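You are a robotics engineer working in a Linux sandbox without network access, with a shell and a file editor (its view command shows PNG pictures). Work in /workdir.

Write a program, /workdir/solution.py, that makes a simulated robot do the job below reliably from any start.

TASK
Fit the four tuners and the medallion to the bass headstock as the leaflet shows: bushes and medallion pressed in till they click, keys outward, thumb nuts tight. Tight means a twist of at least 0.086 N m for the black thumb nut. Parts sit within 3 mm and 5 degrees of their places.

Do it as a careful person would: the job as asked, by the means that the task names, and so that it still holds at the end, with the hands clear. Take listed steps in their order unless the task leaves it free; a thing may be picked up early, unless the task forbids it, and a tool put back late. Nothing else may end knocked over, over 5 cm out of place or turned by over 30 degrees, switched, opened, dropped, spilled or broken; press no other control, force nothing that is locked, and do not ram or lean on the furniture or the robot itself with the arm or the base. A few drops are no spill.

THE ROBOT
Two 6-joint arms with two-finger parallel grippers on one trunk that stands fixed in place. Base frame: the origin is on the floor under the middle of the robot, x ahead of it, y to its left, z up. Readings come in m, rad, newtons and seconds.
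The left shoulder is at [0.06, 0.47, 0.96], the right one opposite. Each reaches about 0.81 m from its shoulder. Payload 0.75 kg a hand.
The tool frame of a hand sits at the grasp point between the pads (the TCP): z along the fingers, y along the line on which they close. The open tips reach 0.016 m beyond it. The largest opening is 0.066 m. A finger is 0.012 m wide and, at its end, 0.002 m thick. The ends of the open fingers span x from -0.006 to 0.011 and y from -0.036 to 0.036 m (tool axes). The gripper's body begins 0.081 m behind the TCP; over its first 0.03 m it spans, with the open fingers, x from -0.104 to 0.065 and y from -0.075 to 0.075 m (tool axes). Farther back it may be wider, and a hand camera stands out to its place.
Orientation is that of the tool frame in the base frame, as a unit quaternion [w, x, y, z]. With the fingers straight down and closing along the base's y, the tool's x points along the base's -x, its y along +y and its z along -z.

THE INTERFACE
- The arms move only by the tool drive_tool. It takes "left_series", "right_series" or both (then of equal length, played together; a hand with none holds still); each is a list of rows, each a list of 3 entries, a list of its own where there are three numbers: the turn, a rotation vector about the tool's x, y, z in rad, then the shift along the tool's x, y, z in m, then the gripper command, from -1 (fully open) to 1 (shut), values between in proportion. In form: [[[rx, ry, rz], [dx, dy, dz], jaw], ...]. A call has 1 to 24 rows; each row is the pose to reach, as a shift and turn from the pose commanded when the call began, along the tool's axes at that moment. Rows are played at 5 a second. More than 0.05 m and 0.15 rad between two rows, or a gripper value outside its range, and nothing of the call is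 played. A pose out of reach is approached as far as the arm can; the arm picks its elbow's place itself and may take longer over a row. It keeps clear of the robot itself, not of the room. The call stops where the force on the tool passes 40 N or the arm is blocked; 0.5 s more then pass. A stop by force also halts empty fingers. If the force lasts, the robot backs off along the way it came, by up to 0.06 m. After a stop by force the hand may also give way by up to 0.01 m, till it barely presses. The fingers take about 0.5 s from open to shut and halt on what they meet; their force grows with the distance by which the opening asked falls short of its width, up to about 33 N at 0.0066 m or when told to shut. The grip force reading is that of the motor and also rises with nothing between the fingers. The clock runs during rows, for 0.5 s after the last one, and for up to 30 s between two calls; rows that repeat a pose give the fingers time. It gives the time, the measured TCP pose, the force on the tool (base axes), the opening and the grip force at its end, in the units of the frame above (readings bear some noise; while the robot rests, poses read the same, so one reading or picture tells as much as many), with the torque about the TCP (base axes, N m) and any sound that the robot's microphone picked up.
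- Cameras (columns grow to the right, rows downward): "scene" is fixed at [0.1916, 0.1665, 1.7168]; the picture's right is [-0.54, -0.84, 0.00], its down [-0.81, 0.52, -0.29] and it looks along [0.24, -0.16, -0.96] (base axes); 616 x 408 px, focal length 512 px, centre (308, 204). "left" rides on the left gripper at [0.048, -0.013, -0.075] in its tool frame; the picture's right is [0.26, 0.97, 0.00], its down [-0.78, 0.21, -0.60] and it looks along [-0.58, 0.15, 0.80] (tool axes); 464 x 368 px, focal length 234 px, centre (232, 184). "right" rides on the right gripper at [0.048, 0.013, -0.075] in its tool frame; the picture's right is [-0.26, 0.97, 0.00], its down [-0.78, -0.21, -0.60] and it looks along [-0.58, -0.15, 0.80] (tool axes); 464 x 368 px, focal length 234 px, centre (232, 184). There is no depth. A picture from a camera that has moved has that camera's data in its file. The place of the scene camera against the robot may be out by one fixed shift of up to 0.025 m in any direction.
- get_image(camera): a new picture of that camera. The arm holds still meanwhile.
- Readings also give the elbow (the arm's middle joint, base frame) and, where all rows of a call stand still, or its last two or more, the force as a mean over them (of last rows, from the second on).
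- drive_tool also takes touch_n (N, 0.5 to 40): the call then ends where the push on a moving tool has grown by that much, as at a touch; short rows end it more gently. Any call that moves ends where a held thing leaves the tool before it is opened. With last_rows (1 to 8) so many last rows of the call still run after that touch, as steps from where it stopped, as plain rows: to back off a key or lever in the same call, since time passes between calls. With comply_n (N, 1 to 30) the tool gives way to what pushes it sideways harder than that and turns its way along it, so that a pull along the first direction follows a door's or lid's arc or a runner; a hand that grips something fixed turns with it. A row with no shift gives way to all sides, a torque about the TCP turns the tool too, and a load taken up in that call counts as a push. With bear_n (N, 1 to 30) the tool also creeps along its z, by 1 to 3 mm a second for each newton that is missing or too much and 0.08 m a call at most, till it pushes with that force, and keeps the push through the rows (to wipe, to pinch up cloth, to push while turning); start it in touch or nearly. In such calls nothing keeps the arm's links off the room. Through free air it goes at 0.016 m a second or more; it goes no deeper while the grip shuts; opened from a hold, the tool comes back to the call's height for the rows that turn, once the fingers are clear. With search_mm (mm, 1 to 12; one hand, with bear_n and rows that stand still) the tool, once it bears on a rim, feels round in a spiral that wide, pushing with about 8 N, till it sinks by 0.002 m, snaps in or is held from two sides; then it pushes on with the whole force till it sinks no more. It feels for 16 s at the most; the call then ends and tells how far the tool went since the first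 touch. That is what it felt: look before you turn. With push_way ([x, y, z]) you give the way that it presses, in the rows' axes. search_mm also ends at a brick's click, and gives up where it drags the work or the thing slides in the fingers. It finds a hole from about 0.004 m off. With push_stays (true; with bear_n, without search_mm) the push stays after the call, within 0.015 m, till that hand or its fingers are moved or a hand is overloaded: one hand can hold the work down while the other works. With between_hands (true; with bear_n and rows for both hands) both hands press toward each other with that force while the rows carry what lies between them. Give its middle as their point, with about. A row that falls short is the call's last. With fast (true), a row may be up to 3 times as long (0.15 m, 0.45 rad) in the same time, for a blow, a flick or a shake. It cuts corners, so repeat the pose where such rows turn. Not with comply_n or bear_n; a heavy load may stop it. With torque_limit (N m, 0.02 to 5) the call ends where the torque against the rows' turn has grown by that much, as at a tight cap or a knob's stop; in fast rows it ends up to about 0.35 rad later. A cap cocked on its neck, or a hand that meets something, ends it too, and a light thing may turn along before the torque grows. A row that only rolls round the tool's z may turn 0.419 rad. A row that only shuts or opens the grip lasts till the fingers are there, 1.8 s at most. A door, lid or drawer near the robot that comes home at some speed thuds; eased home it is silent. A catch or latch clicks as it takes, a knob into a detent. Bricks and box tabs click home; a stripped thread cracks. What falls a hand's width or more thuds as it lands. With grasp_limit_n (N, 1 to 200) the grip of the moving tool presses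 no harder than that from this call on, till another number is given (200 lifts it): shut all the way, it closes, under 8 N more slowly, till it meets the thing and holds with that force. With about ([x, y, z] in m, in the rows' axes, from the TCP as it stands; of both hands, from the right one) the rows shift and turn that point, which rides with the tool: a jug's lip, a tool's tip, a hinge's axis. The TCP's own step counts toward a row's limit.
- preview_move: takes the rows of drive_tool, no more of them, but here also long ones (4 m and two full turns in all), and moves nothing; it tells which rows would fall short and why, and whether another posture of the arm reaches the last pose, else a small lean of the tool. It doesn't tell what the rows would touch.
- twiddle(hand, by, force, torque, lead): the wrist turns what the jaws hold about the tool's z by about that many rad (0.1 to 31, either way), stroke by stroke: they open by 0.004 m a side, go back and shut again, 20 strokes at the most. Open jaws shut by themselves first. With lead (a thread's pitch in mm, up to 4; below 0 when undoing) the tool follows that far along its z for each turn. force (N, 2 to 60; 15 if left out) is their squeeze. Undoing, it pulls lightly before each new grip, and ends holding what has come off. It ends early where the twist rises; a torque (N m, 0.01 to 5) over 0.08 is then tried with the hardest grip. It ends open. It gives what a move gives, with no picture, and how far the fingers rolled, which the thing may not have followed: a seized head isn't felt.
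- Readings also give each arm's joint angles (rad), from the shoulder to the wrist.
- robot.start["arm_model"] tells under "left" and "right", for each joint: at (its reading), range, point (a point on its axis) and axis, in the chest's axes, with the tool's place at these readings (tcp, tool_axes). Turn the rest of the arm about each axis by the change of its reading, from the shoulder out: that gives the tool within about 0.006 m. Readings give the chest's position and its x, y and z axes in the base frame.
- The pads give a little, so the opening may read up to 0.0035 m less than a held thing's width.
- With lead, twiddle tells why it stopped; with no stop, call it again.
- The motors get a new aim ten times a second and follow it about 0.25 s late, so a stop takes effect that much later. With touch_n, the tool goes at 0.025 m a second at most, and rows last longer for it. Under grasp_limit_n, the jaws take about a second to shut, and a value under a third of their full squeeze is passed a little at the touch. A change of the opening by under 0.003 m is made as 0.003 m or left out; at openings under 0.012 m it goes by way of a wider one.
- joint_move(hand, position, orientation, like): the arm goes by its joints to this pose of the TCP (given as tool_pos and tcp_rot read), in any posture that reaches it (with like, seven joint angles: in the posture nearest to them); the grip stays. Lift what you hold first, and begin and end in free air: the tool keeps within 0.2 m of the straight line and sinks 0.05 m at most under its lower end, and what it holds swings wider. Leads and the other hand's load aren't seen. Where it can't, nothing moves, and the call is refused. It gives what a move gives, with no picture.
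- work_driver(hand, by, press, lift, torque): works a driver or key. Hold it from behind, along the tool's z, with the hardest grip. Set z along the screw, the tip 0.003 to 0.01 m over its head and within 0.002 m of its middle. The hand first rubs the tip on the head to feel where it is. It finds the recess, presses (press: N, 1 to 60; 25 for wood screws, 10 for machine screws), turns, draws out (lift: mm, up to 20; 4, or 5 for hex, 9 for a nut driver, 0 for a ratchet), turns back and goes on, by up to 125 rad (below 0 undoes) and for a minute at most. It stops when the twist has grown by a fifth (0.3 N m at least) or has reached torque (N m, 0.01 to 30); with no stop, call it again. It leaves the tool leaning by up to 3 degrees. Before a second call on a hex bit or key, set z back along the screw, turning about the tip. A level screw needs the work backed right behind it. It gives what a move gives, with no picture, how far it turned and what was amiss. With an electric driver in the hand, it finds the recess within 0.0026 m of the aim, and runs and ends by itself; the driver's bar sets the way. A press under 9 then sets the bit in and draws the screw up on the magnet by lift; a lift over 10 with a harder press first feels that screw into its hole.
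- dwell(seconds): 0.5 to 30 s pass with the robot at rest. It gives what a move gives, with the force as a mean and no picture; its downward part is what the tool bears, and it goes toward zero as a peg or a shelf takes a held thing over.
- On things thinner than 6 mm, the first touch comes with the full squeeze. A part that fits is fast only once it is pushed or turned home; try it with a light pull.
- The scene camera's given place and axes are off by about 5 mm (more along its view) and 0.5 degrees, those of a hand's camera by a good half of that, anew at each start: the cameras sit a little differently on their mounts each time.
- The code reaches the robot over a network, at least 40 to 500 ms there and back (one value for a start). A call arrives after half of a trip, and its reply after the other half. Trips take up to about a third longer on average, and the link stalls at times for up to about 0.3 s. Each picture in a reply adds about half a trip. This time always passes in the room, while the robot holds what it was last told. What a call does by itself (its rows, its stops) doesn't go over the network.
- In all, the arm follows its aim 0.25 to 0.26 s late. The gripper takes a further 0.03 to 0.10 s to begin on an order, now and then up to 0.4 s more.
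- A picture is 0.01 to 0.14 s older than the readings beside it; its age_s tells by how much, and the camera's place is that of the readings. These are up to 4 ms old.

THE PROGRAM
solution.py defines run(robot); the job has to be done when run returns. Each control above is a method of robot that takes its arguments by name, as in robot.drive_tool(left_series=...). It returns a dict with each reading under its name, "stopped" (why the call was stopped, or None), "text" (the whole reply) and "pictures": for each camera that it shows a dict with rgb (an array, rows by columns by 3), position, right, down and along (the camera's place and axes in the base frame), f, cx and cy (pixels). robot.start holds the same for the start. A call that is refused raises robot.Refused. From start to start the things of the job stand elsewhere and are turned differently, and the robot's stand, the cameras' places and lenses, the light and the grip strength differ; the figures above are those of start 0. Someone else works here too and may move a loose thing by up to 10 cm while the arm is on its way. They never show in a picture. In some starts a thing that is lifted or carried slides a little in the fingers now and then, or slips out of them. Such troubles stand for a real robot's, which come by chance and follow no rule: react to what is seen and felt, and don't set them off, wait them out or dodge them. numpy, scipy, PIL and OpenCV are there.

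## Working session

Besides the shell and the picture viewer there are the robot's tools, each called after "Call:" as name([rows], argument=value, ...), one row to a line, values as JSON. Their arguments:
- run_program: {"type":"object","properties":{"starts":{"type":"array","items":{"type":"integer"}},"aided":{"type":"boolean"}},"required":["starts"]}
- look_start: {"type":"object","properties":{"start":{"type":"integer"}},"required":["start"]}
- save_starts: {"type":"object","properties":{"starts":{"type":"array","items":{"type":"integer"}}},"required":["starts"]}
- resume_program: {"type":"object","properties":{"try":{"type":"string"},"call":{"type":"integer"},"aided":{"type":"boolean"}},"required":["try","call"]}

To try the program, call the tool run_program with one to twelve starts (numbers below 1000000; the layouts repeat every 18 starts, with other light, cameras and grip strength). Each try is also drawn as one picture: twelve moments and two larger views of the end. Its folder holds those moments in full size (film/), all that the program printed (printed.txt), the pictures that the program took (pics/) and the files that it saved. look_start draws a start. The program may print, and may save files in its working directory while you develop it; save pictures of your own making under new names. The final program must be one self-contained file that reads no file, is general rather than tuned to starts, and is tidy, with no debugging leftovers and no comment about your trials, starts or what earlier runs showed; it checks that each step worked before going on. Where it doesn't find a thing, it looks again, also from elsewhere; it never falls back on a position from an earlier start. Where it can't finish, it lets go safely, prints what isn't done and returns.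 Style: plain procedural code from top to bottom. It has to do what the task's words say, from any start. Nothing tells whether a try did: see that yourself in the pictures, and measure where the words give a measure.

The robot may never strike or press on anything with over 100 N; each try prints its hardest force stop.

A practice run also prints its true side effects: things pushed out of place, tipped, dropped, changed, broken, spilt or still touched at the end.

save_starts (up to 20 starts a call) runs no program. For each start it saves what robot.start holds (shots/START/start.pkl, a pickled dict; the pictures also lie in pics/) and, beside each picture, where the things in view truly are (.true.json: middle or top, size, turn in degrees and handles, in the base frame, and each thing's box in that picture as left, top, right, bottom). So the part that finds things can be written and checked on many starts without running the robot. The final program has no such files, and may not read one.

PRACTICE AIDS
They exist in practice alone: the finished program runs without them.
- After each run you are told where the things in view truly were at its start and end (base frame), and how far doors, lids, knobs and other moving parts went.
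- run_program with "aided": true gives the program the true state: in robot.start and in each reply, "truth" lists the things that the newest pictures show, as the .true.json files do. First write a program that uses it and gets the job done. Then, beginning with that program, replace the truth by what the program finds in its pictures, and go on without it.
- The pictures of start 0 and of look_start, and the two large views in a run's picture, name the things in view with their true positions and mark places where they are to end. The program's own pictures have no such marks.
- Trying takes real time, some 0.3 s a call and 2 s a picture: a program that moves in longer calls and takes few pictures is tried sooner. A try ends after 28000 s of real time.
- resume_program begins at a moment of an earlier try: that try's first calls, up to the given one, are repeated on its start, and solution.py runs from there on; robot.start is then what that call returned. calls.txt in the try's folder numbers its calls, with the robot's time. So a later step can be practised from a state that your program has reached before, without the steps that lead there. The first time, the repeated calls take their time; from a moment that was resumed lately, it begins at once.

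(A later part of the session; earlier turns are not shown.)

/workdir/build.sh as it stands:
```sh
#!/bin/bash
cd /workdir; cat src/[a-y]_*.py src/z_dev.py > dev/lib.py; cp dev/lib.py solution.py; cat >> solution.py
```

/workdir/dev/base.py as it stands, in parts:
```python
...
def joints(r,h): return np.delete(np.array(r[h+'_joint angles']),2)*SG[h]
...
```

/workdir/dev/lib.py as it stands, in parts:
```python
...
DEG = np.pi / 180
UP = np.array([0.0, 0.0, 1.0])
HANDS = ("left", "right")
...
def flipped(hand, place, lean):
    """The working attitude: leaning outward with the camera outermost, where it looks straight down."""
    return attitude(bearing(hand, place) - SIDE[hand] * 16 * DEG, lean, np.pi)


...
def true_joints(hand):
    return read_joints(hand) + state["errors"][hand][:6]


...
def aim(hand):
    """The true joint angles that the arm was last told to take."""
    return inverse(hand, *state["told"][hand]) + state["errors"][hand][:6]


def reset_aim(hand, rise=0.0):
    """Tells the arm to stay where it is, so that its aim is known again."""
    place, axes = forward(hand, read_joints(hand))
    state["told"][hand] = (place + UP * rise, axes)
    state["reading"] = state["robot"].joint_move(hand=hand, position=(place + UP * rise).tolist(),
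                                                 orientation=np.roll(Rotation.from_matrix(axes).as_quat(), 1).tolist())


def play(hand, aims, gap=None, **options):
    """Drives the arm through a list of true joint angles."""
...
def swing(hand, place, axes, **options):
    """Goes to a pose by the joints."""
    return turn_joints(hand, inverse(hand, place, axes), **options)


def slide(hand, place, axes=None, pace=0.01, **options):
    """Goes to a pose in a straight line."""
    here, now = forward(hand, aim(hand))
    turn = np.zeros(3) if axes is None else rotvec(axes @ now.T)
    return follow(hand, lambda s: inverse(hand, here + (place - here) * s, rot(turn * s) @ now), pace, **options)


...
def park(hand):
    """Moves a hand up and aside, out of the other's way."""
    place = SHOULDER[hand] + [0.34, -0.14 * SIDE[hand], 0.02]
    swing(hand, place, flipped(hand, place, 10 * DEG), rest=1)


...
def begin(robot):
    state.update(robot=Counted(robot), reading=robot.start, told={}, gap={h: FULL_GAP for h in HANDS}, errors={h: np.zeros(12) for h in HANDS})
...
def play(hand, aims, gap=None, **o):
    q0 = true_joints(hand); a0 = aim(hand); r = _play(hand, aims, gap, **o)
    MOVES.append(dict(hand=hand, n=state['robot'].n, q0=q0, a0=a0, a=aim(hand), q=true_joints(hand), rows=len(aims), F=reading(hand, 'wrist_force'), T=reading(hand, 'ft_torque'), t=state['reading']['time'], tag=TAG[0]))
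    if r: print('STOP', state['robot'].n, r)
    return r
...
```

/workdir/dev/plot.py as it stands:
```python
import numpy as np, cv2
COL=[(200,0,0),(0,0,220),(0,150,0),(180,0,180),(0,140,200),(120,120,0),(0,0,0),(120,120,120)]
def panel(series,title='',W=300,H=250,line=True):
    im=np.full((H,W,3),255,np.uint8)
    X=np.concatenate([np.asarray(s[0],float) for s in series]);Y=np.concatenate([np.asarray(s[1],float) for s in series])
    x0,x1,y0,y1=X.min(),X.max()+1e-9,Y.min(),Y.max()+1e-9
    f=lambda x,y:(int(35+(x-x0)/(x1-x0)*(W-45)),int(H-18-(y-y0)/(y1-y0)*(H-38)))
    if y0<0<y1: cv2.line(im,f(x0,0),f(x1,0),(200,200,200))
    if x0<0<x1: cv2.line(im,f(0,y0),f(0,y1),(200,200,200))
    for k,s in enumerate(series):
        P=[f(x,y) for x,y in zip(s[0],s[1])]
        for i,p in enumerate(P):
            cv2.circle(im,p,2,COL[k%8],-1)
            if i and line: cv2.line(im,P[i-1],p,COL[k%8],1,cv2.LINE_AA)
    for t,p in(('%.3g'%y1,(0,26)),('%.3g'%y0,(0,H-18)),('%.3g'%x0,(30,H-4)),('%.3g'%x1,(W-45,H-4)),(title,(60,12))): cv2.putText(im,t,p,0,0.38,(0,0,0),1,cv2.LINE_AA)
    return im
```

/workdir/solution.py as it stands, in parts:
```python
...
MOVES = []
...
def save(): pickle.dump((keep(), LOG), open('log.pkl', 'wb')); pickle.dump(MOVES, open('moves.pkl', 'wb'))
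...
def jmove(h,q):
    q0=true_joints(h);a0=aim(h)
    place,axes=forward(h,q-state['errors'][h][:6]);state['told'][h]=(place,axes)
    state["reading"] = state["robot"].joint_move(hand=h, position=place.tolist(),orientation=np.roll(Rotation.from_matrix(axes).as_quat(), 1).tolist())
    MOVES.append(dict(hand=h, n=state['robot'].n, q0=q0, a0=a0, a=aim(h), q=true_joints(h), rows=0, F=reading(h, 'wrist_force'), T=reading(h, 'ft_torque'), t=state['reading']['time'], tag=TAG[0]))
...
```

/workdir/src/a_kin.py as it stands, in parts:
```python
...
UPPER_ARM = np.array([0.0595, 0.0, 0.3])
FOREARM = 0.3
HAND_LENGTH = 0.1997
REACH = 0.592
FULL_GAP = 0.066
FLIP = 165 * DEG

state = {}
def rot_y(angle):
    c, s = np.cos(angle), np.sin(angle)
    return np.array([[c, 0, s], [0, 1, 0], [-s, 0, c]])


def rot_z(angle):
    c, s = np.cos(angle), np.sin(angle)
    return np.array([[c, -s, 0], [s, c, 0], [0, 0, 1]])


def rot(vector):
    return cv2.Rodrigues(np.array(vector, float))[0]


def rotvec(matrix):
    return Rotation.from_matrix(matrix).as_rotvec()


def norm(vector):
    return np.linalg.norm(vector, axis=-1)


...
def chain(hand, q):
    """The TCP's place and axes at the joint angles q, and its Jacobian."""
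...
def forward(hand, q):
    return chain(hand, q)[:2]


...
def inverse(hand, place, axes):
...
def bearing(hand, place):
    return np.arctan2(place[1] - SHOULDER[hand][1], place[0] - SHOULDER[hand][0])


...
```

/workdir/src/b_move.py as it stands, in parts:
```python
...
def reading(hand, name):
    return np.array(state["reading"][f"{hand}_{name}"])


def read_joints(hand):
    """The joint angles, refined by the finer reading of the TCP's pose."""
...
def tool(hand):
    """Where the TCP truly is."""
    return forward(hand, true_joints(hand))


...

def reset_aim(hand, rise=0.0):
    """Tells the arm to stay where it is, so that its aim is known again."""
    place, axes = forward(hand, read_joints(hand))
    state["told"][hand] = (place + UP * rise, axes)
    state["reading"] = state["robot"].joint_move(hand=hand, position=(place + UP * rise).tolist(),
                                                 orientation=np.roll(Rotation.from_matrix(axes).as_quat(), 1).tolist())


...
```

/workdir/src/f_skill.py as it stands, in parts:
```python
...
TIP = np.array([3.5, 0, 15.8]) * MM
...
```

```bash
cd /workdir; cat src/e_survey.py src/f_skill.py src/z_dev.py; cat dev/x_bush.py; sed -n '/^def run/,$p' solution.py
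```

```text
# ---------------------------------------------------------------- looking round

def reaching(hand, place, least=0.0, point=np.zeros(3)):
    """The working attitude with the least lean that brings a point of the tool to a place."""
    for lean in np.arange(least, 50 * DEG, DEG):
        axes = flipped(hand, place, lean)
        if norm(wrist_of(hand, place - axes @ point, axes)) <= REACH:
            break
    return axes


def look_at(hand, target, distance, lean=25 * DEG, turn=0.0, column=0.0):
    """Takes a shot in which target lies just beyond the fingertips."""
    offset, view = mount(hand)
    point = offset + view @ [column, -0.37, 0.93] * distance
    for extra in np.arange(0, 40 * DEG, DEG):
        axes = flipped(hand, target, lean + extra) @ rot_z(SIDE[hand] * turn)
        place = target - axes @ point
        axes = flipped(hand, place, lean + extra) @ rot_z(SIDE[hand] * turn)
        if norm(wrist_of(hand, target - axes @ point, axes)) <= REACH:
            break
    swing(hand, target - axes @ point, axes, rest=1)
    return take(hand)


def park(hand):
    """Moves a hand up and aside, out of the other's way."""
    place = SHOULDER[hand] + [0.34, -0.14 * SIDE[hand], 0.02]
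    swing(hand, place, flipped(hand, place, 10 * DEG), rest=1)


SEARCH_PLACES = [(x, y, 0.99) for x in (0.48, 0.43, 0.52, 0.35) for y in (0.12, 0.17, 0.07, 0.24, 0.0, -0.08)]
HEAD_VIEWS = [(0.23, 22, 0, 0), (0.2, 40, 0, 0), (0.19, 25, 0, 0.4), (0.19, 25, 0, -0.4), (0.19, 10, 60, 0),
              (0.17, 0, 0, 0), (0.15, 28, 0, 0), (0.15, 12, 0, 0)]


def find_headstock():
    """Finds the headstock and calibrates both arms on it; tells whether that worked."""
    for hand in HANDS:
        reset_aim(hand)
        park(hand)
    shots = []
    for hand in HANDS:
        for x, y, z in SEARCH_PLACES:
            if shots:
                own = [look_at(hand, state["head"][:3], 0.24, x, 0, y - 0.12)]
            else:
                swing(hand, np.array([x, y, z]), reaching(hand, np.array([x, y, z]), 28 * DEG), rest=1)
                own = [take(hand)]
            calibrate_mount(hand, own)
            if mark_holes(own[0]):
                break
        else:
            return False
        shots += own
        for distance, lean, turn, column in HEAD_VIEWS:
            adjust(shots)
            own.append(look_at(hand, state["head"][:3], distance, lean * DEG, turn * DEG, column))
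            if mark_holes(own[-1]):
                shots.append(own[-1])
        set_gap(hand, 22 * MM)
        calibrate_mount(hand, own[::-1] + [take(hand)])
        set_gap(hand, FULL_GAP)
        park(hand)
    adjust(shots)
    head = state["head"]
    fits = [sum(agreement(shot, posed(BARE_HEAD, head + [0, 0, 0, turn])) for shot in shots) for turn in (0, np.pi)]
    head[3] = wrap(head[3] + np.pi * np.argmax(fits))
    calibrate_arms(shots)
    state["shots"] = shots
    return True


def agreement(shot, shape):
    """The share of a placed shape's points in view at which the shot shows an edge."""
    eye, free = camera(shot), clear_view(shot)
    found, pixels, normals = trace(shot, eye, shape, 3, free)
    hits = np.sum(abs(misfit(shot, eye, shape[found, 0], pixels, normals)[0]) < 1)
    in_view = sample(free, project(shot, eye, shape[None, :, 0]), cv2.INTER_NEAREST).sum()
    return hits / max(in_view, 0.4 * len(shape))


def edge_directions(image):
    """How clearly each pixel lies on an edge, as a complex number at twice the angle of the edge's normal."""
    slope = (cv2.Sobel(image, -1, 1, 0) + 1j * cv2.Sobel(image, -1, 0, 1)) / 8
    return np.sum(slope**2, 2) / (np.sum(abs(slope)**2, 2) + 60)


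def sweep(shot, shape, centre, radius, turns=(0.0,), count=1):
    """The poses near centre, and at its height, at which a shape best matches a shot's edges, with their scores."""
    eye = camera(shot)
    pitch = max(0.5 * MM, 0.8 * norm(centre - eye[0]) / shot["f"])
    size = norm(shape[:, 0, :2]).max()
    half = int((radius + size) / pitch) + 6
    grid = centre + np.dstack([*np.meshgrid(*[np.arange(-half, half + 1)] * 2), np.zeros((2 * half + 1,) * 2)]) * pitch
    pixels = project(shot, eye, grid)
    edges = edge_directions(sample(shot["rgb"], pixels, cv2.INTER_CUBIC))
    edges *= cv2.erode(sample(clear_view(shot), pixels, cv2.INTER_NEAREST), np.ones((3, 3)))
    best, best_turn = np.full(edges.shape, -1.0), np.zeros(edges.shape)
    for turn in turns:
        model = posed(shape, np.r_[centre, turn])
        cells = ((on_level(shot, project(shot, eye, model[:, 0]), centre[2]) - centre)[:, :2] / pitch).round().astype(int)
        span = abs(cells).max()
        stencil = np.zeros((2 * span + 1,) * 2, np.complex64)
        np.add.at(stencil, (cells[:, 1] + span, cells[:, 0] + span), (model[:, 1, :2] @ [1, 1j])**2 / len(model))
        score = cv2.filter2D(edges.real, -1, stencil.real) + cv2.filter2D(edges.imag, -1, stencil.imag)
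        best_turn[score > best] = turn
        best = np.maximum(best, score)
    best[norm(grid - centre) > radius] = -1
    found = []
    for _ in range(count):
        cell = np.unravel_index(best.argmax(), best.shape)
        found.append((np.r_[grid[cell], best_turn[cell]], best[cell]))
        best[norm(grid - grid[cell]) < min(size, 0.02)] = -1
    return found


def refine(shots, shape, pose, doubt=(3 * MM, 3 * MM, 0.3 * MM, 5 * DEG), reaches=(3, 2, 1.5)):
    """Fits a thing's pose to its edges in some shots, starting from a pose that is about right."""
    guess, pose, doubt = pose, pose.copy(), np.array(doubt)**-2.0
    views = [(shot, camera(shot), shot.get("free", clear_view(shot))) for shot in shots]
    for reach in reaches:
        matrix, pull, model = np.diag(doubt), doubt * (pose - guess), posed(shape, pose)
        for shot, eye, free in views:
            found, pixels, normals = trace(shot, eye, model, reach, free)
            miss, slope = misfit(shot, eye, model[found, 0], pixels, normals)
            rows = about(pose[:3], model[found, 0], slope)[:, [0, 1, 2, 5]]
            matrix += rows.T * trust(miss) @ rows
            pull += rows.T * trust(miss) @ miss
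        pose -= np.linalg.solve(matrix, pull)
    return pose


# ---------------------------------------------------------------- handling

TIP = np.array([3.5, 0, 15.8]) * MM
TOPS = {"bush": -20 * MM, "nut": -8 * MM, "post": 8 * MM, "medallion": -22 * MM}
SHAPES = {"bush": np.r_[ring(7.0, DARK), ring(8.3, BRIGHT)],
          "nut": np.r_[ring(2.65, DARK, count=20), ring(8.2, BRIGHT)],
          "post": np.r_[ring(5.05, DARK, count=20), ring(10.9, BRIGHT, count=37)],
          "medallion": np.r_[ring(7.8, DARK), ring(9.4, BRIGHT)]}


def where(hand, point):
    place, axes = tool(hand)
    return place + axes @ point


def bring(hand, point, place, axes=None, within=1 * MM, height=1 * MM, tries=8):
    """Brings a point of the tool to a place from above, correcting by the readings."""
    if axes is not None:
        slide(hand, place + UP * 6 * MM - axes @ point, axes)
    for _ in range(tries):
        miss = place - where(hand, point)
        if norm(miss[:2]) < within and abs(miss[2]) < height:
            return True
        shift(hand, miss * 0.85)
    return False


import pickle, sys
np.set_printoptions(precision=2, suppress=True, linewidth=200)
LOG = []
class Counted:
    def __init__(s, robot): s.robot = robot; s.n = 0; s.truth = None; s.Refused = robot.Refused
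    def __getattr__(s, name):
        def call(**k):
            r = getattr(s.robot, name)(**k); s.n += 1
            if name == 'get_image': s.truth = r.get('truth'); s.raw = r['pictures'][k['camera']]['rgb']
            return r
        return call
def begin(robot):
    state.update(robot=Counted(robot), reading=robot.start, told={}, gap={h: FULL_GAP for h in HANDS}, errors={h: np.zeros(12) for h in HANDS})
_take = take
TAG = ['']
def take(hand):
    s = _take(hand); r = state['robot']
    LOG.append({**s, 'rgb': np.array(r.raw, np.uint8), 'n': r.n, 'truth': r.truth, 'tag': TAG[0]})
    return s
MOVES = []
_play = play
def play(hand, aims, gap=None, **o):
    q0 = true_joints(hand); a0 = aim(hand); r = _play(hand, aims, gap, **o)
    MOVES.append(dict(hand=hand, n=state['robot'].n, q0=q0, a0=a0, a=aim(hand), q=true_joints(hand), rows=len(aims), F=reading(hand, 'wrist_force'), T=reading(hand, 'ft_torque'), t=state['reading']['time'], tag=TAG[0]))
    if r: print('STOP', state['robot'].n, r)
    return r
def keep(): return {k: v for k, v in state.items() if k not in ('robot', 'reading', 'shots')}
def save(): pickle.dump((keep(), LOG), open('log.pkl', 'wb')); pickle.dump(MOVES, open('moves.pkl', 'wb'))
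def checkpoint(name):
    state['reading'] = state['robot'].dwell(seconds=0.5)
    pickle.dump(keep(), open(f'ck_{state["robot"].n}.pkl', 'wb')); print('CHECKPOINT', name, state['robot'].n)
def restore(robot, run, n):
    begin(robot); state.update(pickle.load(open(f'/workdir/runs/{run}/ck_{n}.pkl', 'rb'))); state['robot'].n = n
def load(run):
    import glob
    a = run.split(':'); st, L = pickle.load(open(sorted(glob.glob(f'/workdir/runs/{int(a[0]):03d}_*' + ('t' + a[1] if a[1:] else '')))[0] + '/log.pkl', 'rb'))
    state.clear(); state.update(st)
    for s in L: s['raw'] = s['rgb']; s['rgb'] = cv2.GaussianBlur(s['rgb'].astype(np.float32), (0, 0), 0.7)
    return L
def show(t, h, point=None, ref=None):
    p = where(h, TIP if point is None else point); A = rot_z(bearing(h, p)); r = state['reading']
    print(state['robot'].n, t, ((p - ref) @ A * 1e3).round(1), 'F', (reading(h, 'wrist_force') @ A).round(1), 'e', ((true_joints(h) - aim(h)) * 1e3).round().astype(int), 'gap', reading(h, 'finger_gap'), reading(h, 'finger_force'), r['stopped'] or '', extra())
def extra():
    return ' | '.join(l for l in state['reading']['text'].split('\n') if not l.startswith(('time', 'left_', 'right_', 'chest', 'left joints', 'right joints')))
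def truth(name, near):
    T = [t for t in state['robot'].truth or [] if name in t['name']]
    if T:
        t = min(T, key=lambda t: norm(t['centre'] - near[:3])); print('   truth', t['centre'], 'tilt', t['tilt'], 'yaw', t['yaw'], t['foot_top_z'])
def observer(h='right'):
    p = np.array([0.47, -0.06, 0.87]) if h == 'right' else np.array([0.44, 0.17, 0.86])
    R = attitude(bearing(h, p) + SIDE[h] * -0.6, 22 * DEG, 0); swing(h, p + [-0.05, 0.08 * SIDE[h], 0.1], R); swing(h, p, R)
def run(robot):
    begin(robot)
    try:
        ok=find_headstock();S=state['shots'];H=state['head']
        print(ok,(H*1e3).round(1),np.array([np.median(abs(s['miss'])) for s in S]))
        checkpoint('cal')
        h='left';sh=SHAPES['bush']
        for k,y in((2,116),(0,49),(3,3),(1,-34)):
            hole=spot_on(H,*HOLES[k]);R=reaching(h,hole+UP*0.008,8*DEG,TIP);lean=np.arccos(-R[2,2]);print('lean',lean/DEG)
            p=spot_on(H,-171.5,y,-18.5)
            s=look_at(h,p,0.125,lean);q,c=sweep(s,sh,p,0.02)[0];q=refine([s],sh,q)
            p=q[:3];R=flipped(h,p,lean);set_gap(h,0.028)
            bring(h,TIP,p+UP*0.008,R,2*MM,3*MM);s=take(h);q=refine([s],sh,sweep(s,sh,p,0.005)[0][0]);print('bush',(q[:3]-p)*1e3);p=q[:3]
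            bring(h,TIP,p-UP*0.0045);show('at',h,ref=p)
            set_gap(h,0)
            P,A=tool(h);pt=A.T@(p-P);pt[1]=0;foot=pt-A.T@UP*0.014
            slide(h,P+UP*0.08);show('up',h,ref=p);take(h);truth('bush',where(h,pt))
            R=flipped(h,hole,lean);swing(h,hole+UP*0.045-R@foot,R)
            bring(h,foot,hole+UP*0.004,R,1*MM,2*MM);show('over',h,foot,hole);s=take(h);truth('bush',hole)
            H2=refine([s],BARE_HEAD,H,(MM,MM,MM,.3*DEG));print('head',(H2-H)*1e3);hole=spot_on(H2,*HOLES[k])
            bring(h,foot,hole+UP*0.001,None,0.5*MM,1*MM);show('over',h,foot,hole)
            for i in range(7):
                shift(h,(hole-where(h,foot))*[.7,.7,0]-UP*0.002);show('down',h,foot,hole)
            take(h);truth('bush',hole)
            set_gap(h,0.024);slide(h,tool(h)[0]+UP*0.025);show('up',h,TIP,hole);take(h);truth('bush',hole)
            heel=np.array([0,0,15.8])*MM;set_gap(h,0.013 if k in(2,1) else 0.008)
            bring(h,heel,hole+UP*0.008,None,0.6*MM,1.5*MM);show('over',h,heel,hole)
            J=chain(h,true_joints(h))[2];a0=aim(h);K=np.array([300,265,227,60,80,20.])
            for f in(5,10,15,20,25,30):
                turn_joints(h,a0+J[:3].T@(-UP*f)/K,0.005);show('press',h,heel,hole)
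            take(h);truth('bush',hole)
            turn_joints(h,a0,0.01);shift(h,UP*0.06);take(h);truth('bush',hole);checkpoint('bush')
    finally: save()
def run(robot):
    begin(robot);rng=np.random.default_rng(0)
    for h in HANDS: reset_aim(h);park(h)
    h='left';p=np.array([0.53,0.06,0.86]);R=flipped(h,p,22*DEG);swing(h,p+UP*0.03,R);slide(h,p,R);q0=aim(h)
    for mode in ('joint','plain','rest','fast','touch','slow'):
        TAG[0]='';jmove(h,q0);TAG[0]=mode+' 25'
        for k in range(60):
            q=q0+rng.uniform(-1,1,6)*[12,36,28,14,20,14]*1e-3
            if mode=='joint': jmove(h,q)
            if mode=='plain': play(h,[q])
            if mode=='rest': play(h,[q]*5)
            if mode=='fast': play(h,[q],fast=True)
            if mode=='touch': play(h,[q],touch_n=39)
            if mode=='slow': turn_joints(h,q,0.003)
    save()
```

View /workdir/start0/pics/000_scene.png

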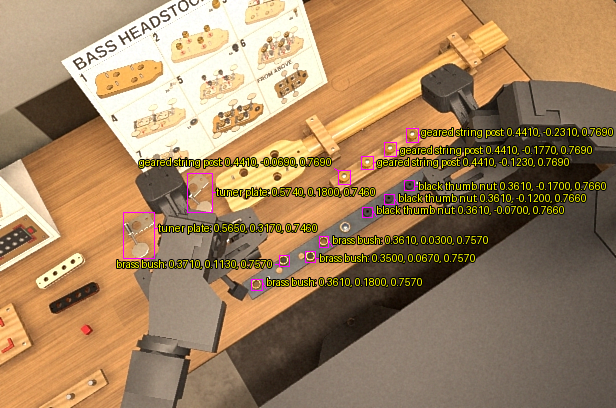

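```bash
cd /workdir; ls start0 start0/pics shots | head -50; cat dev/fr5.py; cat dev/v.py dev/vis.py; grep -n "def jmove" -A8 solution.py
```

```text
shots:
0
1
10
11
12
13
14
15
16
17
2
3
4
5
6
7
8
9

start0:
pics

start0/pics:
000_left.json
000_left.png
000_right.json
000_right.png
000_scene.json
000_scene.png
from lib import *
from cal1 import grav
import glob
from plot import panel
from mont import mont
P=[]
for f in sorted(glob.glob('../runs/'+sys.argv[1]+'*/moves.pkl')):
    M=pickle.load(open(f,'rb'))
    for tag in sorted({m['tag'] for m in M}-{''}):
        B=[m for m in M if m['tag']==tag];e=np.array([m['q']-m['a'] for m in B])*1e3;d=np.array([m['q']-m['q0'] for m in B])*1e3
        s=f'{f[12:19]} {tag} g{grav(B[0]["hand"],B[0]["q"])[[1,2,4]]}'
        for j in range(6):
            a,b=e[d[:,j]>3,j],e[d[:,j]<-3,j];s+=' | %4.1f±%4.1f s%3.1f'%((a.mean()+b.mean())/2,(b.mean()-a.mean())/2,np.r_[a-a.mean(),b-b.mean()].std())
            if len(P)<6 and ' 25' in tag: P.append(panel([(d[:,j]-e[:,j],d[:,j])],f'j{j}',W=430,H=260,line=False))
        print(s)
mont(P,'/workdir/v/m.png',3)
from vis import *
L=load(sys.argv[1]);a=sys.argv[2:]
sc=float(a[0]);cols=int(a[1]);half=int(a[2]);sel=a[3:]
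S=[s for x in sel for s in L if int(x.split('-')[0])<=s['n']<=int(x.split('-')[-1])]
def cen(s):
    if half==0: return None
    if 'focus' in s: return s['focus']
    if abs(s['q'][5])<0.6 and s['gap']>0.06 and 'hole' in state: return state['hole'][:3]
    return (232,max(half,125))
out([draw(s,[],sc,cen(s),half) for s in S],cols)
from lib import *
from mont import mont
def draw(s,shapes=(),scale=1,centre=None,half=60,eye=None):
    eye=camera(s) if eye is None else eye
    im=s['raw'][...,::-1];o=np.zeros(2)
    if centre is not None:
        c=project(s,eye,np.array(centre)) if len(centre)==3 else np.array(centre);o=(c-half).round();im=cv2.warpAffine(im,np.array([[1,0,-o[0]],[0,1,-o[1]]],float),(2*half,2*half))
    im=cv2.resize(im,None,fx=scale,fy=scale,interpolation=cv2.INTER_CUBIC if scale>1 else cv2.INTER_AREA)
    for k,sh in enumerate(shapes):
        for u in project(s,eye,sh[:,0] if sh.ndim==3 else sh):
            u=(u-o+0.5)*scale-0.5
            if abs(u).max()<5000: cv2.circle(im,(int(round(u[0])),int(round(u[1]))),1 if scale>1.9 else 0,[(0,255,0),(0,0,255),(255,0,255),(255,0,0)][k%4],-1)
    cv2.putText(im,f"{s['n']} {s['tag']}",(3,12),0,0.4,(0,255,0),1)
    return im
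def out(ims,cols): mont(ims,'/workdir/v/m.png',cols)
730:def jmove(h,q):
731-    q0=true_joints(h);a0=aim(h)
732-    place,axes=forward(h,q-state['errors'][h][:6]);state['told'][h]=(place,axes)
733-    state["reading"] = state["robot"].joint_move(hand=h, position=place.tolist(),orientation=np.roll(Rotation.from_matrix(axes).as_quat(), 1).tolist())
734-    MOVES.append(dict(hand=h, n=state['robot'].n, q0=q0, a0=a0, a=aim(h), q=true_joints(h), rows=0, F=reading(h, 'wrist_force'), T=reading(h, 'ft_torque'), t=state['reading']['time'], tag=TAG[0]))
735-def run(robot):
736-    begin(robot);rng=np.random.default_rng(0)
737-    for h in HANDS: reset_aim(h);park(h)
738-    h='left';p=np.array([0.53,0.06,0.86]);R=flipped(h,p,22*DEG);swing(h,p+UP*0.03,R);slide(h,p,R);q0=aim(h)
```

```bash
cd /workdir; sed -i 's/\[12,36,28,14,20,14\]/[10,28,20,14,16,14]/' solution.py; python3 - <<'E'
s=open('/workdir/solution.py').read()
i=s.index("            if mode=='joint'")
j=s.rindex("    save()")
body=s[i:j]
s=s[:i]+"            try:\n"+''.join('    '+l+'\n' for l in body.rstrip('\n').split('\n'))+"            except robot.Refused: jmove(h,q0); MOVES.pop()\n"+s[j:]
open('/workdir/solution.py','w').write(s)
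E
tail -22 solution.py
```

```text
def jmove(h,q):
    q0=true_joints(h);a0=aim(h)
    place,axes=forward(h,q-state['errors'][h][:6]);state['told'][h]=(place,axes)
    state["reading"] = state["robot"].joint_move(hand=h, position=place.tolist(),orientation=np.roll(Rotation.from_matrix(axes).as_quat(), 1).tolist())
    MOVES.append(dict(hand=h, n=state['robot'].n, q0=q0, a0=a0, a=aim(h), q=true_joints(h), rows=0, F=reading(h, 'wrist_force'), T=reading(h, 'ft_torque'), t=state['reading']['time'], tag=TAG[0]))
def run(robot):
    begin(robot);rng=np.random.default_rng(0)
    for h in HANDS: reset_aim(h);park(h)
    h='left';p=np.array([0.53,0.06,0.86]);R=flipped(h,p,22*DEG);swing(h,p+UP*0.03,R);slide(h,p,R);q0=aim(h)
    for mode in ('joint','plain','rest','fast','touch','slow'):
        TAG[0]='';jmove(h,q0);TAG[0]=mode+' 25'
        for k in range(60):
            q=q0+rng.uniform(-1,1,6)*[10,28,20,14,16,14]*1e-3
            try:
                if mode=='joint': jmove(h,q)
                if mode=='plain': play(h,[q])
                if mode=='rest': play(h,[q]*5)
                if mode=='fast': play(h,[q],fast=True)
                if mode=='touch': play(h,[q],touch_n=39)
                if mode=='slow': turn_joints(h,q,0.003)
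            except robot.Refused: jmove(h,q0); MOVES.pop()
    save()
```

Call:
run_program(starts=[0])

```text
start 0: the program ran to its end; ended at 448 s after 372 calls; force stops 0; side effects: none; picture: runs/016_start0/film.png
truly, at the start (base frame, m): tuner plate middle [0.455, 0.162, 0.746], turned -78.0 degrees; geared string post middle [0.441, -0.069, 0.769], turned -90.0 degrees; tuner plate middle [0.424, 0.283, 0.746], turned -104.0 degrees; geared string post middle [0.441, -0.123, 0.769], turned -90.0 degrees; tuner plate middle [0.574, 0.18, 0.746], turned -75.0 degrees; geared string post middle [0.441, -0.177, 0.769], turned -90.0 degrees; tuner plate middle [0.565, 0.317, 0.746], turned -90.0 degrees; geared string post middle [0.441, -0.231, 0.769], turned -90.0 degrees; brass bush middle [0.361, 0.18, 0.757], turned -90.0 degrees; black thumb nut middle [0.361, -0.07, 0.766], turned -90.0 degrees; brass bush middle [0.371, 0.113, 0.757], turned -92.0 degrees; black thumb nut middle [0.361, -0.12, 0.766], turned -90.0 degrees; brass bush middle [0.35, 0.067, 0.757], turned -94.0 degrees; black thumb nut middle [0.361, -0.17, 0.766], turned -90.0 degrees; brass bush middle [0.361, 0.03, 0.757], turned -90.0 degrees; black thumb nut middle [0.361, -0.22, 0.766], turned -90.0 degrees
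truly, at the end (base frame, m): tuner plate middle [0.455, 0.162, 0.746], turned -78.0 degrees; geared string post middle [0.441, -0.069, 0.769], turned -90.0 degrees; tuner plate middle [0.424, 0.283, 0.746], turned -104.0 degrees; geared string post middle [0.441, -0.123, 0.769], turned -90.0 degrees; tuner plate middle [0.574, 0.18, 0.746], turned -75.0 degrees; geared string post middle [0.441, -0.177, 0.769], turned -90.0 degrees; tuner plate middle [0.565, 0.317, 0.746], turned -90.0 degrees; geared string post middle [0.441, -0.231, 0.769], turned -90.0 degrees; brass bush middle [0.361, 0.18, 0.757], turned -90.0 degrees; black thumb nut middle [0.361, -0.07, 0.766], turned -90.0 degrees; brass bush middle [0.371, 0.113, 0.757], turned -92.0 degrees; black thumb nut middle [0.361, -0.12, 0.766], turned -90.0 degrees; brass bush middle [0.35, 0.067, 0.757], turned -94.0 degrees; black thumb nut middle [0.361, -0.17, 0.766], turned -90.0 degrees; brass bush middle [0.361, 0.03, 0.757], turned -90.0 degrees; black thumb nut middle [0.361, -0.22, 0.766], turned -90.0 degrees
```

```bash
cd /workdir/dev; python3 fr5.py 016
```

```text
start0/ fast 25 g[9.5621 3.8345 0.1155] |  0.5± 1.6 s2.1 | 25.2±13.6 s6.9 | 11.6± 1.8 s9.2 |  0.6± 3.2 s2.3 | -2.3± 0.9 s5.8 |  0.7± 2.0 s3.5
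start0/ joint 25 g[9.551  3.8659 0.1223] |  0.0± 1.9 s1.3 | 22.6±15.3 s4.1 | 10.0± 7.9 s4.9 |  0.5± 1.3 s2.7 | -0.6± 1.8 s4.2 | -0.1± 1.8 s2.9
start0/ plain 25 g[9.5772 3.8099 0.1054] |  0.6± 1.8 s2.0 | 25.8±15.0 s5.1 |  8.5± 5.8 s8.8 | -0.4± 1.6 s3.2 | -1.8± 1.8 s8.1 |  2.1± 1.1 s3.6
start0/ rest 25 g[9.5704 3.8426 0.1212] | -0.4± 0.9 s1.6 | 21.6±13.6 s4.4 | 12.2± 3.3 s8.4 |  0.3± 2.0 s2.7 | -1.7± 0.9 s5.1 |  0.3± 1.6 s3.8
start0/ slow 25 g[9.5905 3.8543 0.1215] | -0.1± 1.7 s1.5 | 22.3±14.7 s2.9 | 10.0± 1.6 s4.8 | -0.5± 1.7 s2.8 | -0.9± 1.1 s4.9 |  1.1± 0.5 s3.4
start0/ touch 25 g[9.558  3.8482 0.1188] | -0.4± 1.8 s1.8 | 26.8±14.6 s6.6 |  4.0± 4.7 s8.7 |  1.0± 2.5 s2.5 |  3.3± 1.2 s5.5 | -0.2± 1.0 s4.4
```

View /workdir/v/m.png

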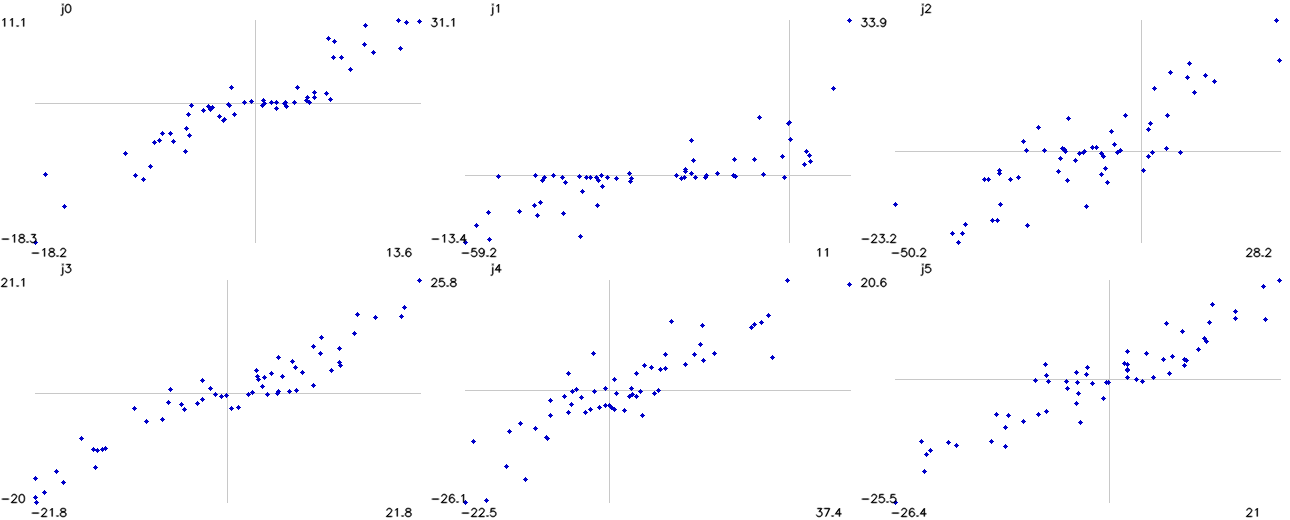

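```bash
cd /workdir/dev; grep -n "def grav" -A14 cal1.py; ls ../runs/014_start0 ../runs/013_start0; python3 fr5.py 014; head -40 ../runs/016_start0/calls.txt | cut -c1-200
```

```text
16:def grav(h,q):
17-    p,R,ax,pt=chain(h,q);s,e,w=pt[0],pt[2],pt[3]
18-    ms=[(0.8,s+(e-s)*0.7,1),(0.75,e+(w-e)*0.55,2),(0.9,w+R@[-0.015,0,0.08],5)]
19-    t=np.zeros(6)
20-    for m,c,k in ms:
21-        for j in range(k+1): t[j]+=ax[j]@np.cross(c-pt[j],[0,0,-9.81*m])
22-    return t
23-def camera(h,q,x,C0,M0):
24-    p,R=fk(h,q+x[:6]+x[12:18]*grav(h,q));return p+R@(C0+x[6:9]),R@Rot.from_rotvec(x[9:12]).as_matrix()@M0
25-def proj(P,C,M,f=234.5):
26-    q=(P-C)@M;return q[...,:2]/q[...,2:]*f+[232,184]
27-if __name__=='__main__':
28-  out={}
29-  for run in('007_start0','007_start1','007_start8'):
30-    LL=pickle.load(open(f'/workdir/runs/{run}/log.pkl','rb'))
../runs/013_start0:
calls.txt
ck_106.pkl
ck_154.pkl
ck_209.pkl
ck_268.pkl
ck_49.pkl
film
film.png
log.pkl
moves.pkl
pics
printed.txt
solution.py

../runs/014_start0:
calls.txt
film
film.png
log.pkl
moves.pkl
pics
printed.txt
solution.py
start0/ left 12 0.592 g[10.0321  3.8518  0.0017] | -0.1± 1.6 s1.9 | 18.8± 9.3 s8.8 | 17.9± 1.4 s12.1 | -1.0± 2.1 s2.6 | -6.2± 2.3 s8.7 |  0.9± 1.9 s2.7
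start0/ left 15 0.402 g[6.6371 2.9749 0.0566] |  1.4± 2.1 s2.1 | 16.0±11.8 s3.0 | 10.2± 7.4 s3.6 | -1.7± 1.1 s4.1 | -3.2± 1.6 s3.6 |  4.1± 0.4 s4.5
start0/ left 25 0.549 g[9.4357 3.8551 0.1546] |  0.1± 2.0 s1.5 | 22.0±15.5 s6.5 | 10.8± 5.0 s5.9 | -0.3± 1.4 s3.3 | -1.7± 2.0 s5.0 |  0.4± 0.5 s3.1
start0/ right 22 0.554 g[9.3663 3.8691 0.1157] |  0.2± 2.3 s1.6 | 24.7±16.6 s3.9 |  7.4± 3.7 s6.1 | -1.2± 2.8 s3.0 |  0.9± 1.4 s4.7 | -0.8± 1.4 s3.5
start1/ left 12 0.592 g[10.0271  3.8299 -0.0128] |  1.2± 2.2 s1.4 | 21.5±11.3 s6.8 | 16.7± 0.3 s11.7 | -0.5± 2.1 s2.0 | -5.3± 0.8 s6.9 |  2.8± 2.1 s2.8
start1/ left 15 0.402 g[6.6602 2.9814 0.0521] |  2.1± 3.1 s2.1 | 17.2±12.1 s3.1 | 10.7± 6.6 s4.5 | -2.9± 0.7 s4.4 | -2.9± 2.8 s3.8 |  5.8±-0.4 s4.4
start1/ left 25 0.549 g[9.4184 3.8605 0.158 ] |  0.5± 1.9 s1.6 | 23.0±15.3 s3.3 | 11.5± 7.2 s5.9 |  0.3± 2.1 s2.9 | -2.5± 2.0 s4.0 |  1.9± 0.8 s3.5
start1/ right 22 0.554 g[9.3483 3.8733 0.1183] |  0.3± 2.1 s1.6 | 22.7±13.4 s7.0 |  7.6± 5.2 s5.5 | -1.3± 2.1 s2.7 |  1.1± 2.4 s5.3 | -0.6± 1.3 s3.1
start2/ left 12 0.592 g[10.0044  3.8478  0.0008] |  0.6± 2.1 s1.1 | 20.2± 8.1 s10.6 | 13.6± 2.4 s9.4 | -1.1± 2.3 s2.6 | -3.8±-0.2 s5.8 |  2.1± 1.9 s2.5
start2/ left 15 0.402 g[6.6497 2.9803 0.053 ] |  2.1± 3.0 s1.5 | 16.2±12.1 s2.2 | 10.4± 6.8 s3.6 | -2.4± 2.0 s3.3 | -3.1± 2.4 s3.8 |  5.3± 0.0 s4.1
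start2/ left 25 0.549 g[9.4418 3.8643 0.1576] |  0.4± 2.8 s1.5 | 23.1±15.8 s2.9 | 10.5± 6.6 s4.7 | -0.3± 2.1 s2.8 | -2.7± 1.1 s4.4 |  0.8± 1.1 s3.2
start2/ right 22 0.554 g[9.34   3.8709 0.1163] |  0.5± 1.8 s1.4 | 22.7±15.6 s2.2 |  8.8± 4.8 s4.1 | -1.4± 1.8 s2.3 |  0.1± 1.0 s4.0 |  0.7± 1.0 s3.2
1 0.8 s joint_move
2 5.6 s drive_tool
3 6.4 s joint_move
4 11.2 s drive_tool
5 13.6 s drive_tool
6 15.1 s drive_tool
7 15.9 s joint_move
8 16.7 s joint_move
9 17.5 s joint_move
10 18.4 s joint_move
11 19.2 s joint_move
12 20.1 s joint_move
13 20.9 s joint_move
14 21.8 s joint_move
15 22.6 s joint_move
16 23.4 s joint_move
17 24.3 s joint_move
18 25.1 s joint_move
19 26.0 s joint_move
20 26.8 s joint_move
21 27.6 s joint_move
22 28.4 s joint_move
23 29.3 s joint_move
24 30.1 s joint_move
25 30.9 s joint_move
26 31.8 s joint_move
27 32.6 s joint_move
28 33.4 s joint_move
29 34.3 s joint_move
30 35.1 s joint_move
31 35.9 s joint_move
32 36.7 s joint_move
33 37.6 s joint_move
34 38.4 s joint_move
35 39.3 s joint_move
36 40.1 s joint_move
37 41.0 s joint_move
38 41.8 s joint_move
39 42.6 s joint_move
40 43.5 s joint_move
```

```bash
cd /workdir; ./build.sh <<'E'
def run(robot):
    begin(robot);rng=np.random.default_rng(0)
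    for h in HANDS: reset_aim(h);park(h)
    h='left';p=np.array([0.53,0.06,0.86]);R=flipped(h,p,25*DEG);swing(h,p+UP*0.03,R);slide(h,p,R);q0=aim(h)
    for d in ([10,25,-20,14,16,14],[0,0,0,0,0,30],[0,0,0,12,12,0]):
        d=np.array(d)*1e-3;E=[]
        for k in range(12):
            play(h,[q0-d]);play(h,[q0+d*0.5]);E.append((true_joints(h)-aim(h))*1e3)
        print(np.array(E).T.round(1))
    save()
E
```

```text
(no output)
```

Call:
run_program(starts=[0])

```text
start 0: the program ran to its end; ended at 75 s after 78 calls; force stops 0; side effects: none; picture: runs/017_start0/film.png
truly, at the start (base frame, m): tuner plate middle [0.455, 0.162, 0.746], turned -78.0 degrees; geared string post middle [0.441, -0.069, 0.769], turned -90.0 degrees; tuner plate middle [0.424, 0.283, 0.746], turned -104.0 degrees; geared string post middle [0.441, -0.123, 0.769], turned -90.0 degrees; tuner plate middle [0.574, 0.18, 0.746], turned -75.0 degrees; geared string post middle [0.441, -0.177, 0.769], turned -90.0 degrees; tuner plate middle [0.565, 0.317, 0.746], turned -90.0 degrees; geared string post middle [0.441, -0.231, 0.769], turned -90.0 degrees; brass bush middle [0.361, 0.18, 0.757], turned -90.0 degrees; black thumb nut middle [0.361, -0.07, 0.766], turned -90.0 degrees; brass bush middle [0.371, 0.113, 0.757], turned -92.0 degrees; black thumb nut middle [0.361, -0.12, 0.766], turned -90.0 degrees; brass bush middle [0.35, 0.067, 0.757], turned -94.0 degrees; black thumb nut middle [0.361, -0.17, 0.766], turned -90.0 degrees; brass bush middle [0.361, 0.03, 0.757], turned -90.0 degrees; black thumb nut middle [0.361, -0.22, 0.766], turned -90.0 degrees
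truly, at the end (base frame, m): tuner plate middle [0.455, 0.162, 0.746], turned -78.0 degrees; geared string post middle [0.441, -0.069, 0.769], turned -90.0 degrees; tuner plate middle [0.424, 0.283, 0.746], turned -104.0 degrees; geared string post middle [0.441, -0.123, 0.769], turned -90.0 degrees; tuner plate middle [0.574, 0.18, 0.746], turned -75.0 degrees; geared string post middle [0.441, -0.177, 0.769], turned -90.0 degrees; tuner plate middle [0.565, 0.317, 0.746], turned -90.0 degrees; geared string post middle [0.441, -0.231, 0.769], turned -90.0 degrees; brass bush middle [0.361, 0.18, 0.757], turned -90.0 degrees; black thumb nut middle [0.361, -0.07, 0.766], turned -90.0 degrees; brass bush middle [0.371, 0.113, 0.757], turned -92.0 degrees; black thumb nut middle [0.361, -0.12, 0.766], turned -90.0 degrees; brass bush middle [0.35, 0.067, 0.757], turned -94.0 degrees; black thumb nut middle [0.361, -0.17, 0.766], turned -90.0 degrees; brass bush middle [0.361, 0.03, 0.757], turned -90.0 degrees; black thumb nut middle [0.361, -0.22, 0.766], turned -90.0 degrees
[[ -0.9   1.   -2.5  -5.   -3.   -0.2   1.    1.9   1.3   0.8   0.1  -0.5]
 [  4.4   4.1   1.9   5.3   6.5   6.5   5.3   5.4  12.9   1.    6.    5.5]
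 [ 17.3  25.4  34.1  25.4  23.7  23.3  20.4  19.7  15.   29.1  15.   23. ]
 [ -0.8   0.3  -0.1   1.5   0.1  -7.5  -8.   -8.8  -2.2  -4.8  -4.   -5.5]
 [ -2.2 -10.2 -14.8  -9.6 -13.   -7.   -1.6  -4.2  -2.9 -10.5   1.8  -9.9]
 [ -4.1   0.2  -2.9  -7.7  -5.    2.3   1.3   2.5   3.    0.3  -3.5  -1.1]]
[[ 1.   1.3  0.8  0.5  0.5  0.7  0.7  0.6  0.5  0.4  0.2  0.2]
 [17.6 17.2 17.8 16.9 17.5 16.8 17.1 17.4 17.1 17.5 17.9 17.9]
 [12.9 14.  13.2 21.  19.1 18.  16.1 14.9 10.7 10.4 11.5  6.6]
 [ 1.4 -0.4 -2.4 -1.9 -1.6 -2.1 -2.  -2.6 -0.  -2.1 -2.  -0.9]
 [-2.4 -3.4 -2.5 -8.9 -3.3  0.  -0.1 -0.5  1.6 -2.5 -7.2  3.8]
 [-4.6 -1.1 -2.8 -0.6 -2.  -3.3 -1.   0.1 -4.7 -2.4  0.5 -5. ]]
[[  0.4   0.4   0.5   0.6  -0.    0.2   0.2   0.3   0.9   0.7   0.7  -2.6]
 [ 17.9  18.1  18.1  18.2  18.1  17.9  17.7  18.   17.3  17.9  17.7  17.6]
 [  6.5   6.3  13.2  14.7  13.5  11.6  11.9  12.2  12.   11.2  11.3  11.2]
 [ -6.2  -3.1  -6.6  -8.2  -2.7  -1.7  -6.5  -5.9  -6.   -8.2  -2.9  -3. ]
 [ -4.4  -9.3 -12.9  -8.4  -6.1  -8.   -8.7   1.6  -5.9  -6.2  -2.9  -3.6]
 [  3.   -0.    2.7   5.   -1.7  -0.8  -0.5   3.2   2.1   6.7  -0.4  -4.7]]
```

```bash
cd /workdir/runs; for d in 010* 013* 014* 016* 017*; do echo $d $(stat -c %y $d/solution.py | cut -c12-19) $(stat -c %y $d/log.pkl | cut -c12-19) $(stat -c %y $d/film.png | cut -c12-19) $(tail -1 $d/calls.txt); done
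```

```text
010_start0 14:38:31 14:39:40 00:00:00 73 82.0 s drive_tool
010_start1 14:38:15 14:39:28 00:00:00 75 87.5 s drive_tool
010_start10 14:38:17 14:39:26 00:00:00 73 85.0 s drive_tool
010_start2 14:38:17 14:39:37 00:00:00 73 103.8 s drive_tool
010_start4 14:38:15 14:39:28 00:00:00 73 88.5 s drive_tool
010_start8 14:38:31 14:39:41 00:00:00 75 82.4 s drive_tool
013_start0 15:07:29 15:11:44 00:00:00 268 273.8 s dwell
014_start0 15:23:21 15:27:19 00:00:00 293 320.2 s drive_tool
014_start1 15:23:20 15:27:20 00:00:00 293 332.8 s drive_tool
014_start2 15:23:21 15:27:57 00:00:00 293 387.8 s drive_tool
016_start0 15:47:35 15:52:37 00:00:00 372 448.4 s drive_tool
017_start0 15:59:18 16:00:12 00:00:00 78 74.5 s drive_tool
```

```bash
cd /workdir; python3 - <<'E'
s=open('src/b_move.py').read()
i=s.index("def reset_aim")
s=s[:i]+'''def steer(hand, q, way=0.0, force=np.zeros(3)):
    """The aim that brings the soft joints to q, each coming the given way, while the TCP pushes with force."""
    load = 21.7 * (rot_y(q[1]) @ UPPER_ARM)[0] + 12.9 * FOREARM * np.sin(q[1] + q[2])
    sag = np.array([0, 2.43 * load, 10, 0, -1, 0]) * 1e-3
    friction = np.array([2.2, 3.5 + 1.28 * abs(load), 6.5, 2, 2, 1]) * 1e-3
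    return q - sag + friction * np.clip(way / 1e-3, -1, 1) + force @ chain(hand, q)[2][:3] / STIFFNESS


def reset_aim(hand):
    """Tells the arm to stay where it is, so that its aim is known again."""
    place, axes = state["told"][hand] = forward(hand, steer(hand, read_joints(hand)))
    orientation = np.roll(Rotation.from_matrix(axes).as_quat(), 1)
    state["reading"] = state["robot"].joint_move(hand=hand, position=place.tolist(), orientation=orientation.tolist())


def stride(a, b, pace):
    """How many rows it takes from one pose to another."""
    return max(norm(a[0] - b[0]) / pace, norm(rotvec(a[1].T @ b[1])) / 0.14)


def play(hand, aims, gap=None, **options):
    """Drives the arm through a list of aims; tells why it stopped, if it did."""
    if gap is not None:
        state["gap"][hand] = gap
    jaw = float(np.clip(1 - 2 * state["gap"][hand] / FULL_GAP, -1, 1))
    poses = []
    for a, b in zip([aim(hand)] + aims, aims):
        count = int(stride(forward(hand, a), forward(hand, b), 0.047)) + 1
        poses += [forward(hand, q - state["errors"][hand][:6]) for q in np.linspace(a, b, count + 1)[1:]]
    for first in range(0, len(poses), 24):
        (start, frame), batch = state["told"][hand], poses[first:first + 24]
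        rows = [[rotvec(frame.T @ axes).tolist(), (frame.T @ (place - start)).tolist(), jaw] for place, axes in batch]
        state["reading"] = state["robot"].drive_tool(**{f"{hand}_series": rows}, **options)
        state["told"][hand] = batch[-1]
        stopped = state["reading"]["stopped"]
        if stopped:
            reset_aim(hand)
            return stopped
    return None


def follow(hand, path, pace, force=np.zeros(3), **options):
    """Follows path, which gives true joint angles for 0 to 1, in rows no longer than pace, and rests at its end."""
    poses = [forward(hand, path(s)) for s in np.linspace(0, 1, 5)]
    count = int(4.2 * max(stride(a, b, pace) for a, b in zip(poses, poses[1:]))) + 1
    stations = [path(s) for s in np.linspace(0, 1, count + 1)]
    aims = [steer(hand, b, (b - a) * count, force) for a, b in zip(stations, stations[1:])]
    return play(hand, aims + [aims[-1], steer(hand, stations[-1], 0.0, force)], **options)


def turn_joints(hand, goal, pace=0.044, **options):
    start = true_joints(hand)
    return follow(hand, lambda s: start + (goal - start) * s, pace, **options)


def swing(hand, place, axes, **options):
    """Goes to a pose by the joints."""
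    return turn_joints(hand, inverse(hand, place, axes), **options)


def where(hand, point):
    """Where a point of the tool is."""
    place, axes = tool(hand)
    return place + axes @ point


def slide(hand, point, place, axes=None, pace=0.012, **options):
    """Takes a point of the tool to a place in a straight line, while the tool turns to axes."""
    here, now = where(hand, point), tool(hand)[1]
    turn = np.zeros(3) if axes is None else rotvec(axes @ now.T)

    def path(s):
        frame = rot(turn * s) @ now
        return inverse(hand, here + (place - here) * s - frame @ point, frame)

    return follow(hand, path, pace, **options)


def nudge(hand, point, shift, **options):
    """Shifts a point of the tool a little by the shoulder and the wrist alone, which step the finest."""
    q = true_joints(hand)
    _, axes, jacobian = chain(hand, q)
    moves = jacobian[:3] + np.cross(jacobian[3:].T, axes @ point).T
    used = [1, 3, 4, 5]
    q[used] += np.linalg.solve(np.vstack([moves, jacobian[5]])[:, used], np.r_[shift, 0])
    return turn_joints(hand, q, 0.004, **options)


def set_gap(hand, gap, **options):
    play(hand, [aim(hand)], gap, **options)
    return float(reading(hand, "finger_gap"))
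'''
open('src/b_move.py','w').write(s)
s=open('src/a_kin.py').read()
s=s.replace("REACH = 0.592\n","REACH = 0.592\nSTIFFNESS = np.array([300, 230, 200, 60, 70, 20])\n")
open('src/a_kin.py','w').write(s)
s=open('src/e_survey.py').read()
s=s.replace(", rest=1","")
open('src/e_survey.py','w').write(s)
s=open('src/f_skill.py').read()
s=s[:s.index("def where")].rstrip()+"\n"
open('src/f_skill.py','w').write(s)
E
./build.sh <<'E'
def run(robot):
    begin(robot);rng=np.random.default_rng(0)
    for h in HANDS: reset_aim(h);park(h)
    h='left'
    for p,lean in (([0.53,0.06,0.86],25),([0.36,0.1,0.84],25)):
        p=np.array(p);R=flipped(h,p,lean*DEG);A=rot_z(bearing(h,p));E={}
        def note(k,t): E.setdefault(k,[]).append((where(h,TIP)-t)@A*1e3)
        for k in range(10):
            t=p+UP*0.05+rng.uniform(-1,1,3)*0.03;swing(h,t-R@TIP,R);note('swing',t)
            slide(h,TIP,p,R);note('down',p)
            for i in range(4): nudge(h,TIP,p-where(h,TIP));note('nudge',p)
            t=p-UP*0.0015;nudge(h,TIP,t-where(h,TIP));note('peck',t)
            t=p-UP*0.008;slide(h,TIP,t,R,0.003);note('down8',t)
            t=p+UP*0.01;slide(h,TIP,t,R,0.004);note('up18',t)
        for k,e in E.items(): print(k,np.mean(e,0),np.std(e,0),np.abs(e).max(0))
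    save()
E
```

```text
(no output)
```

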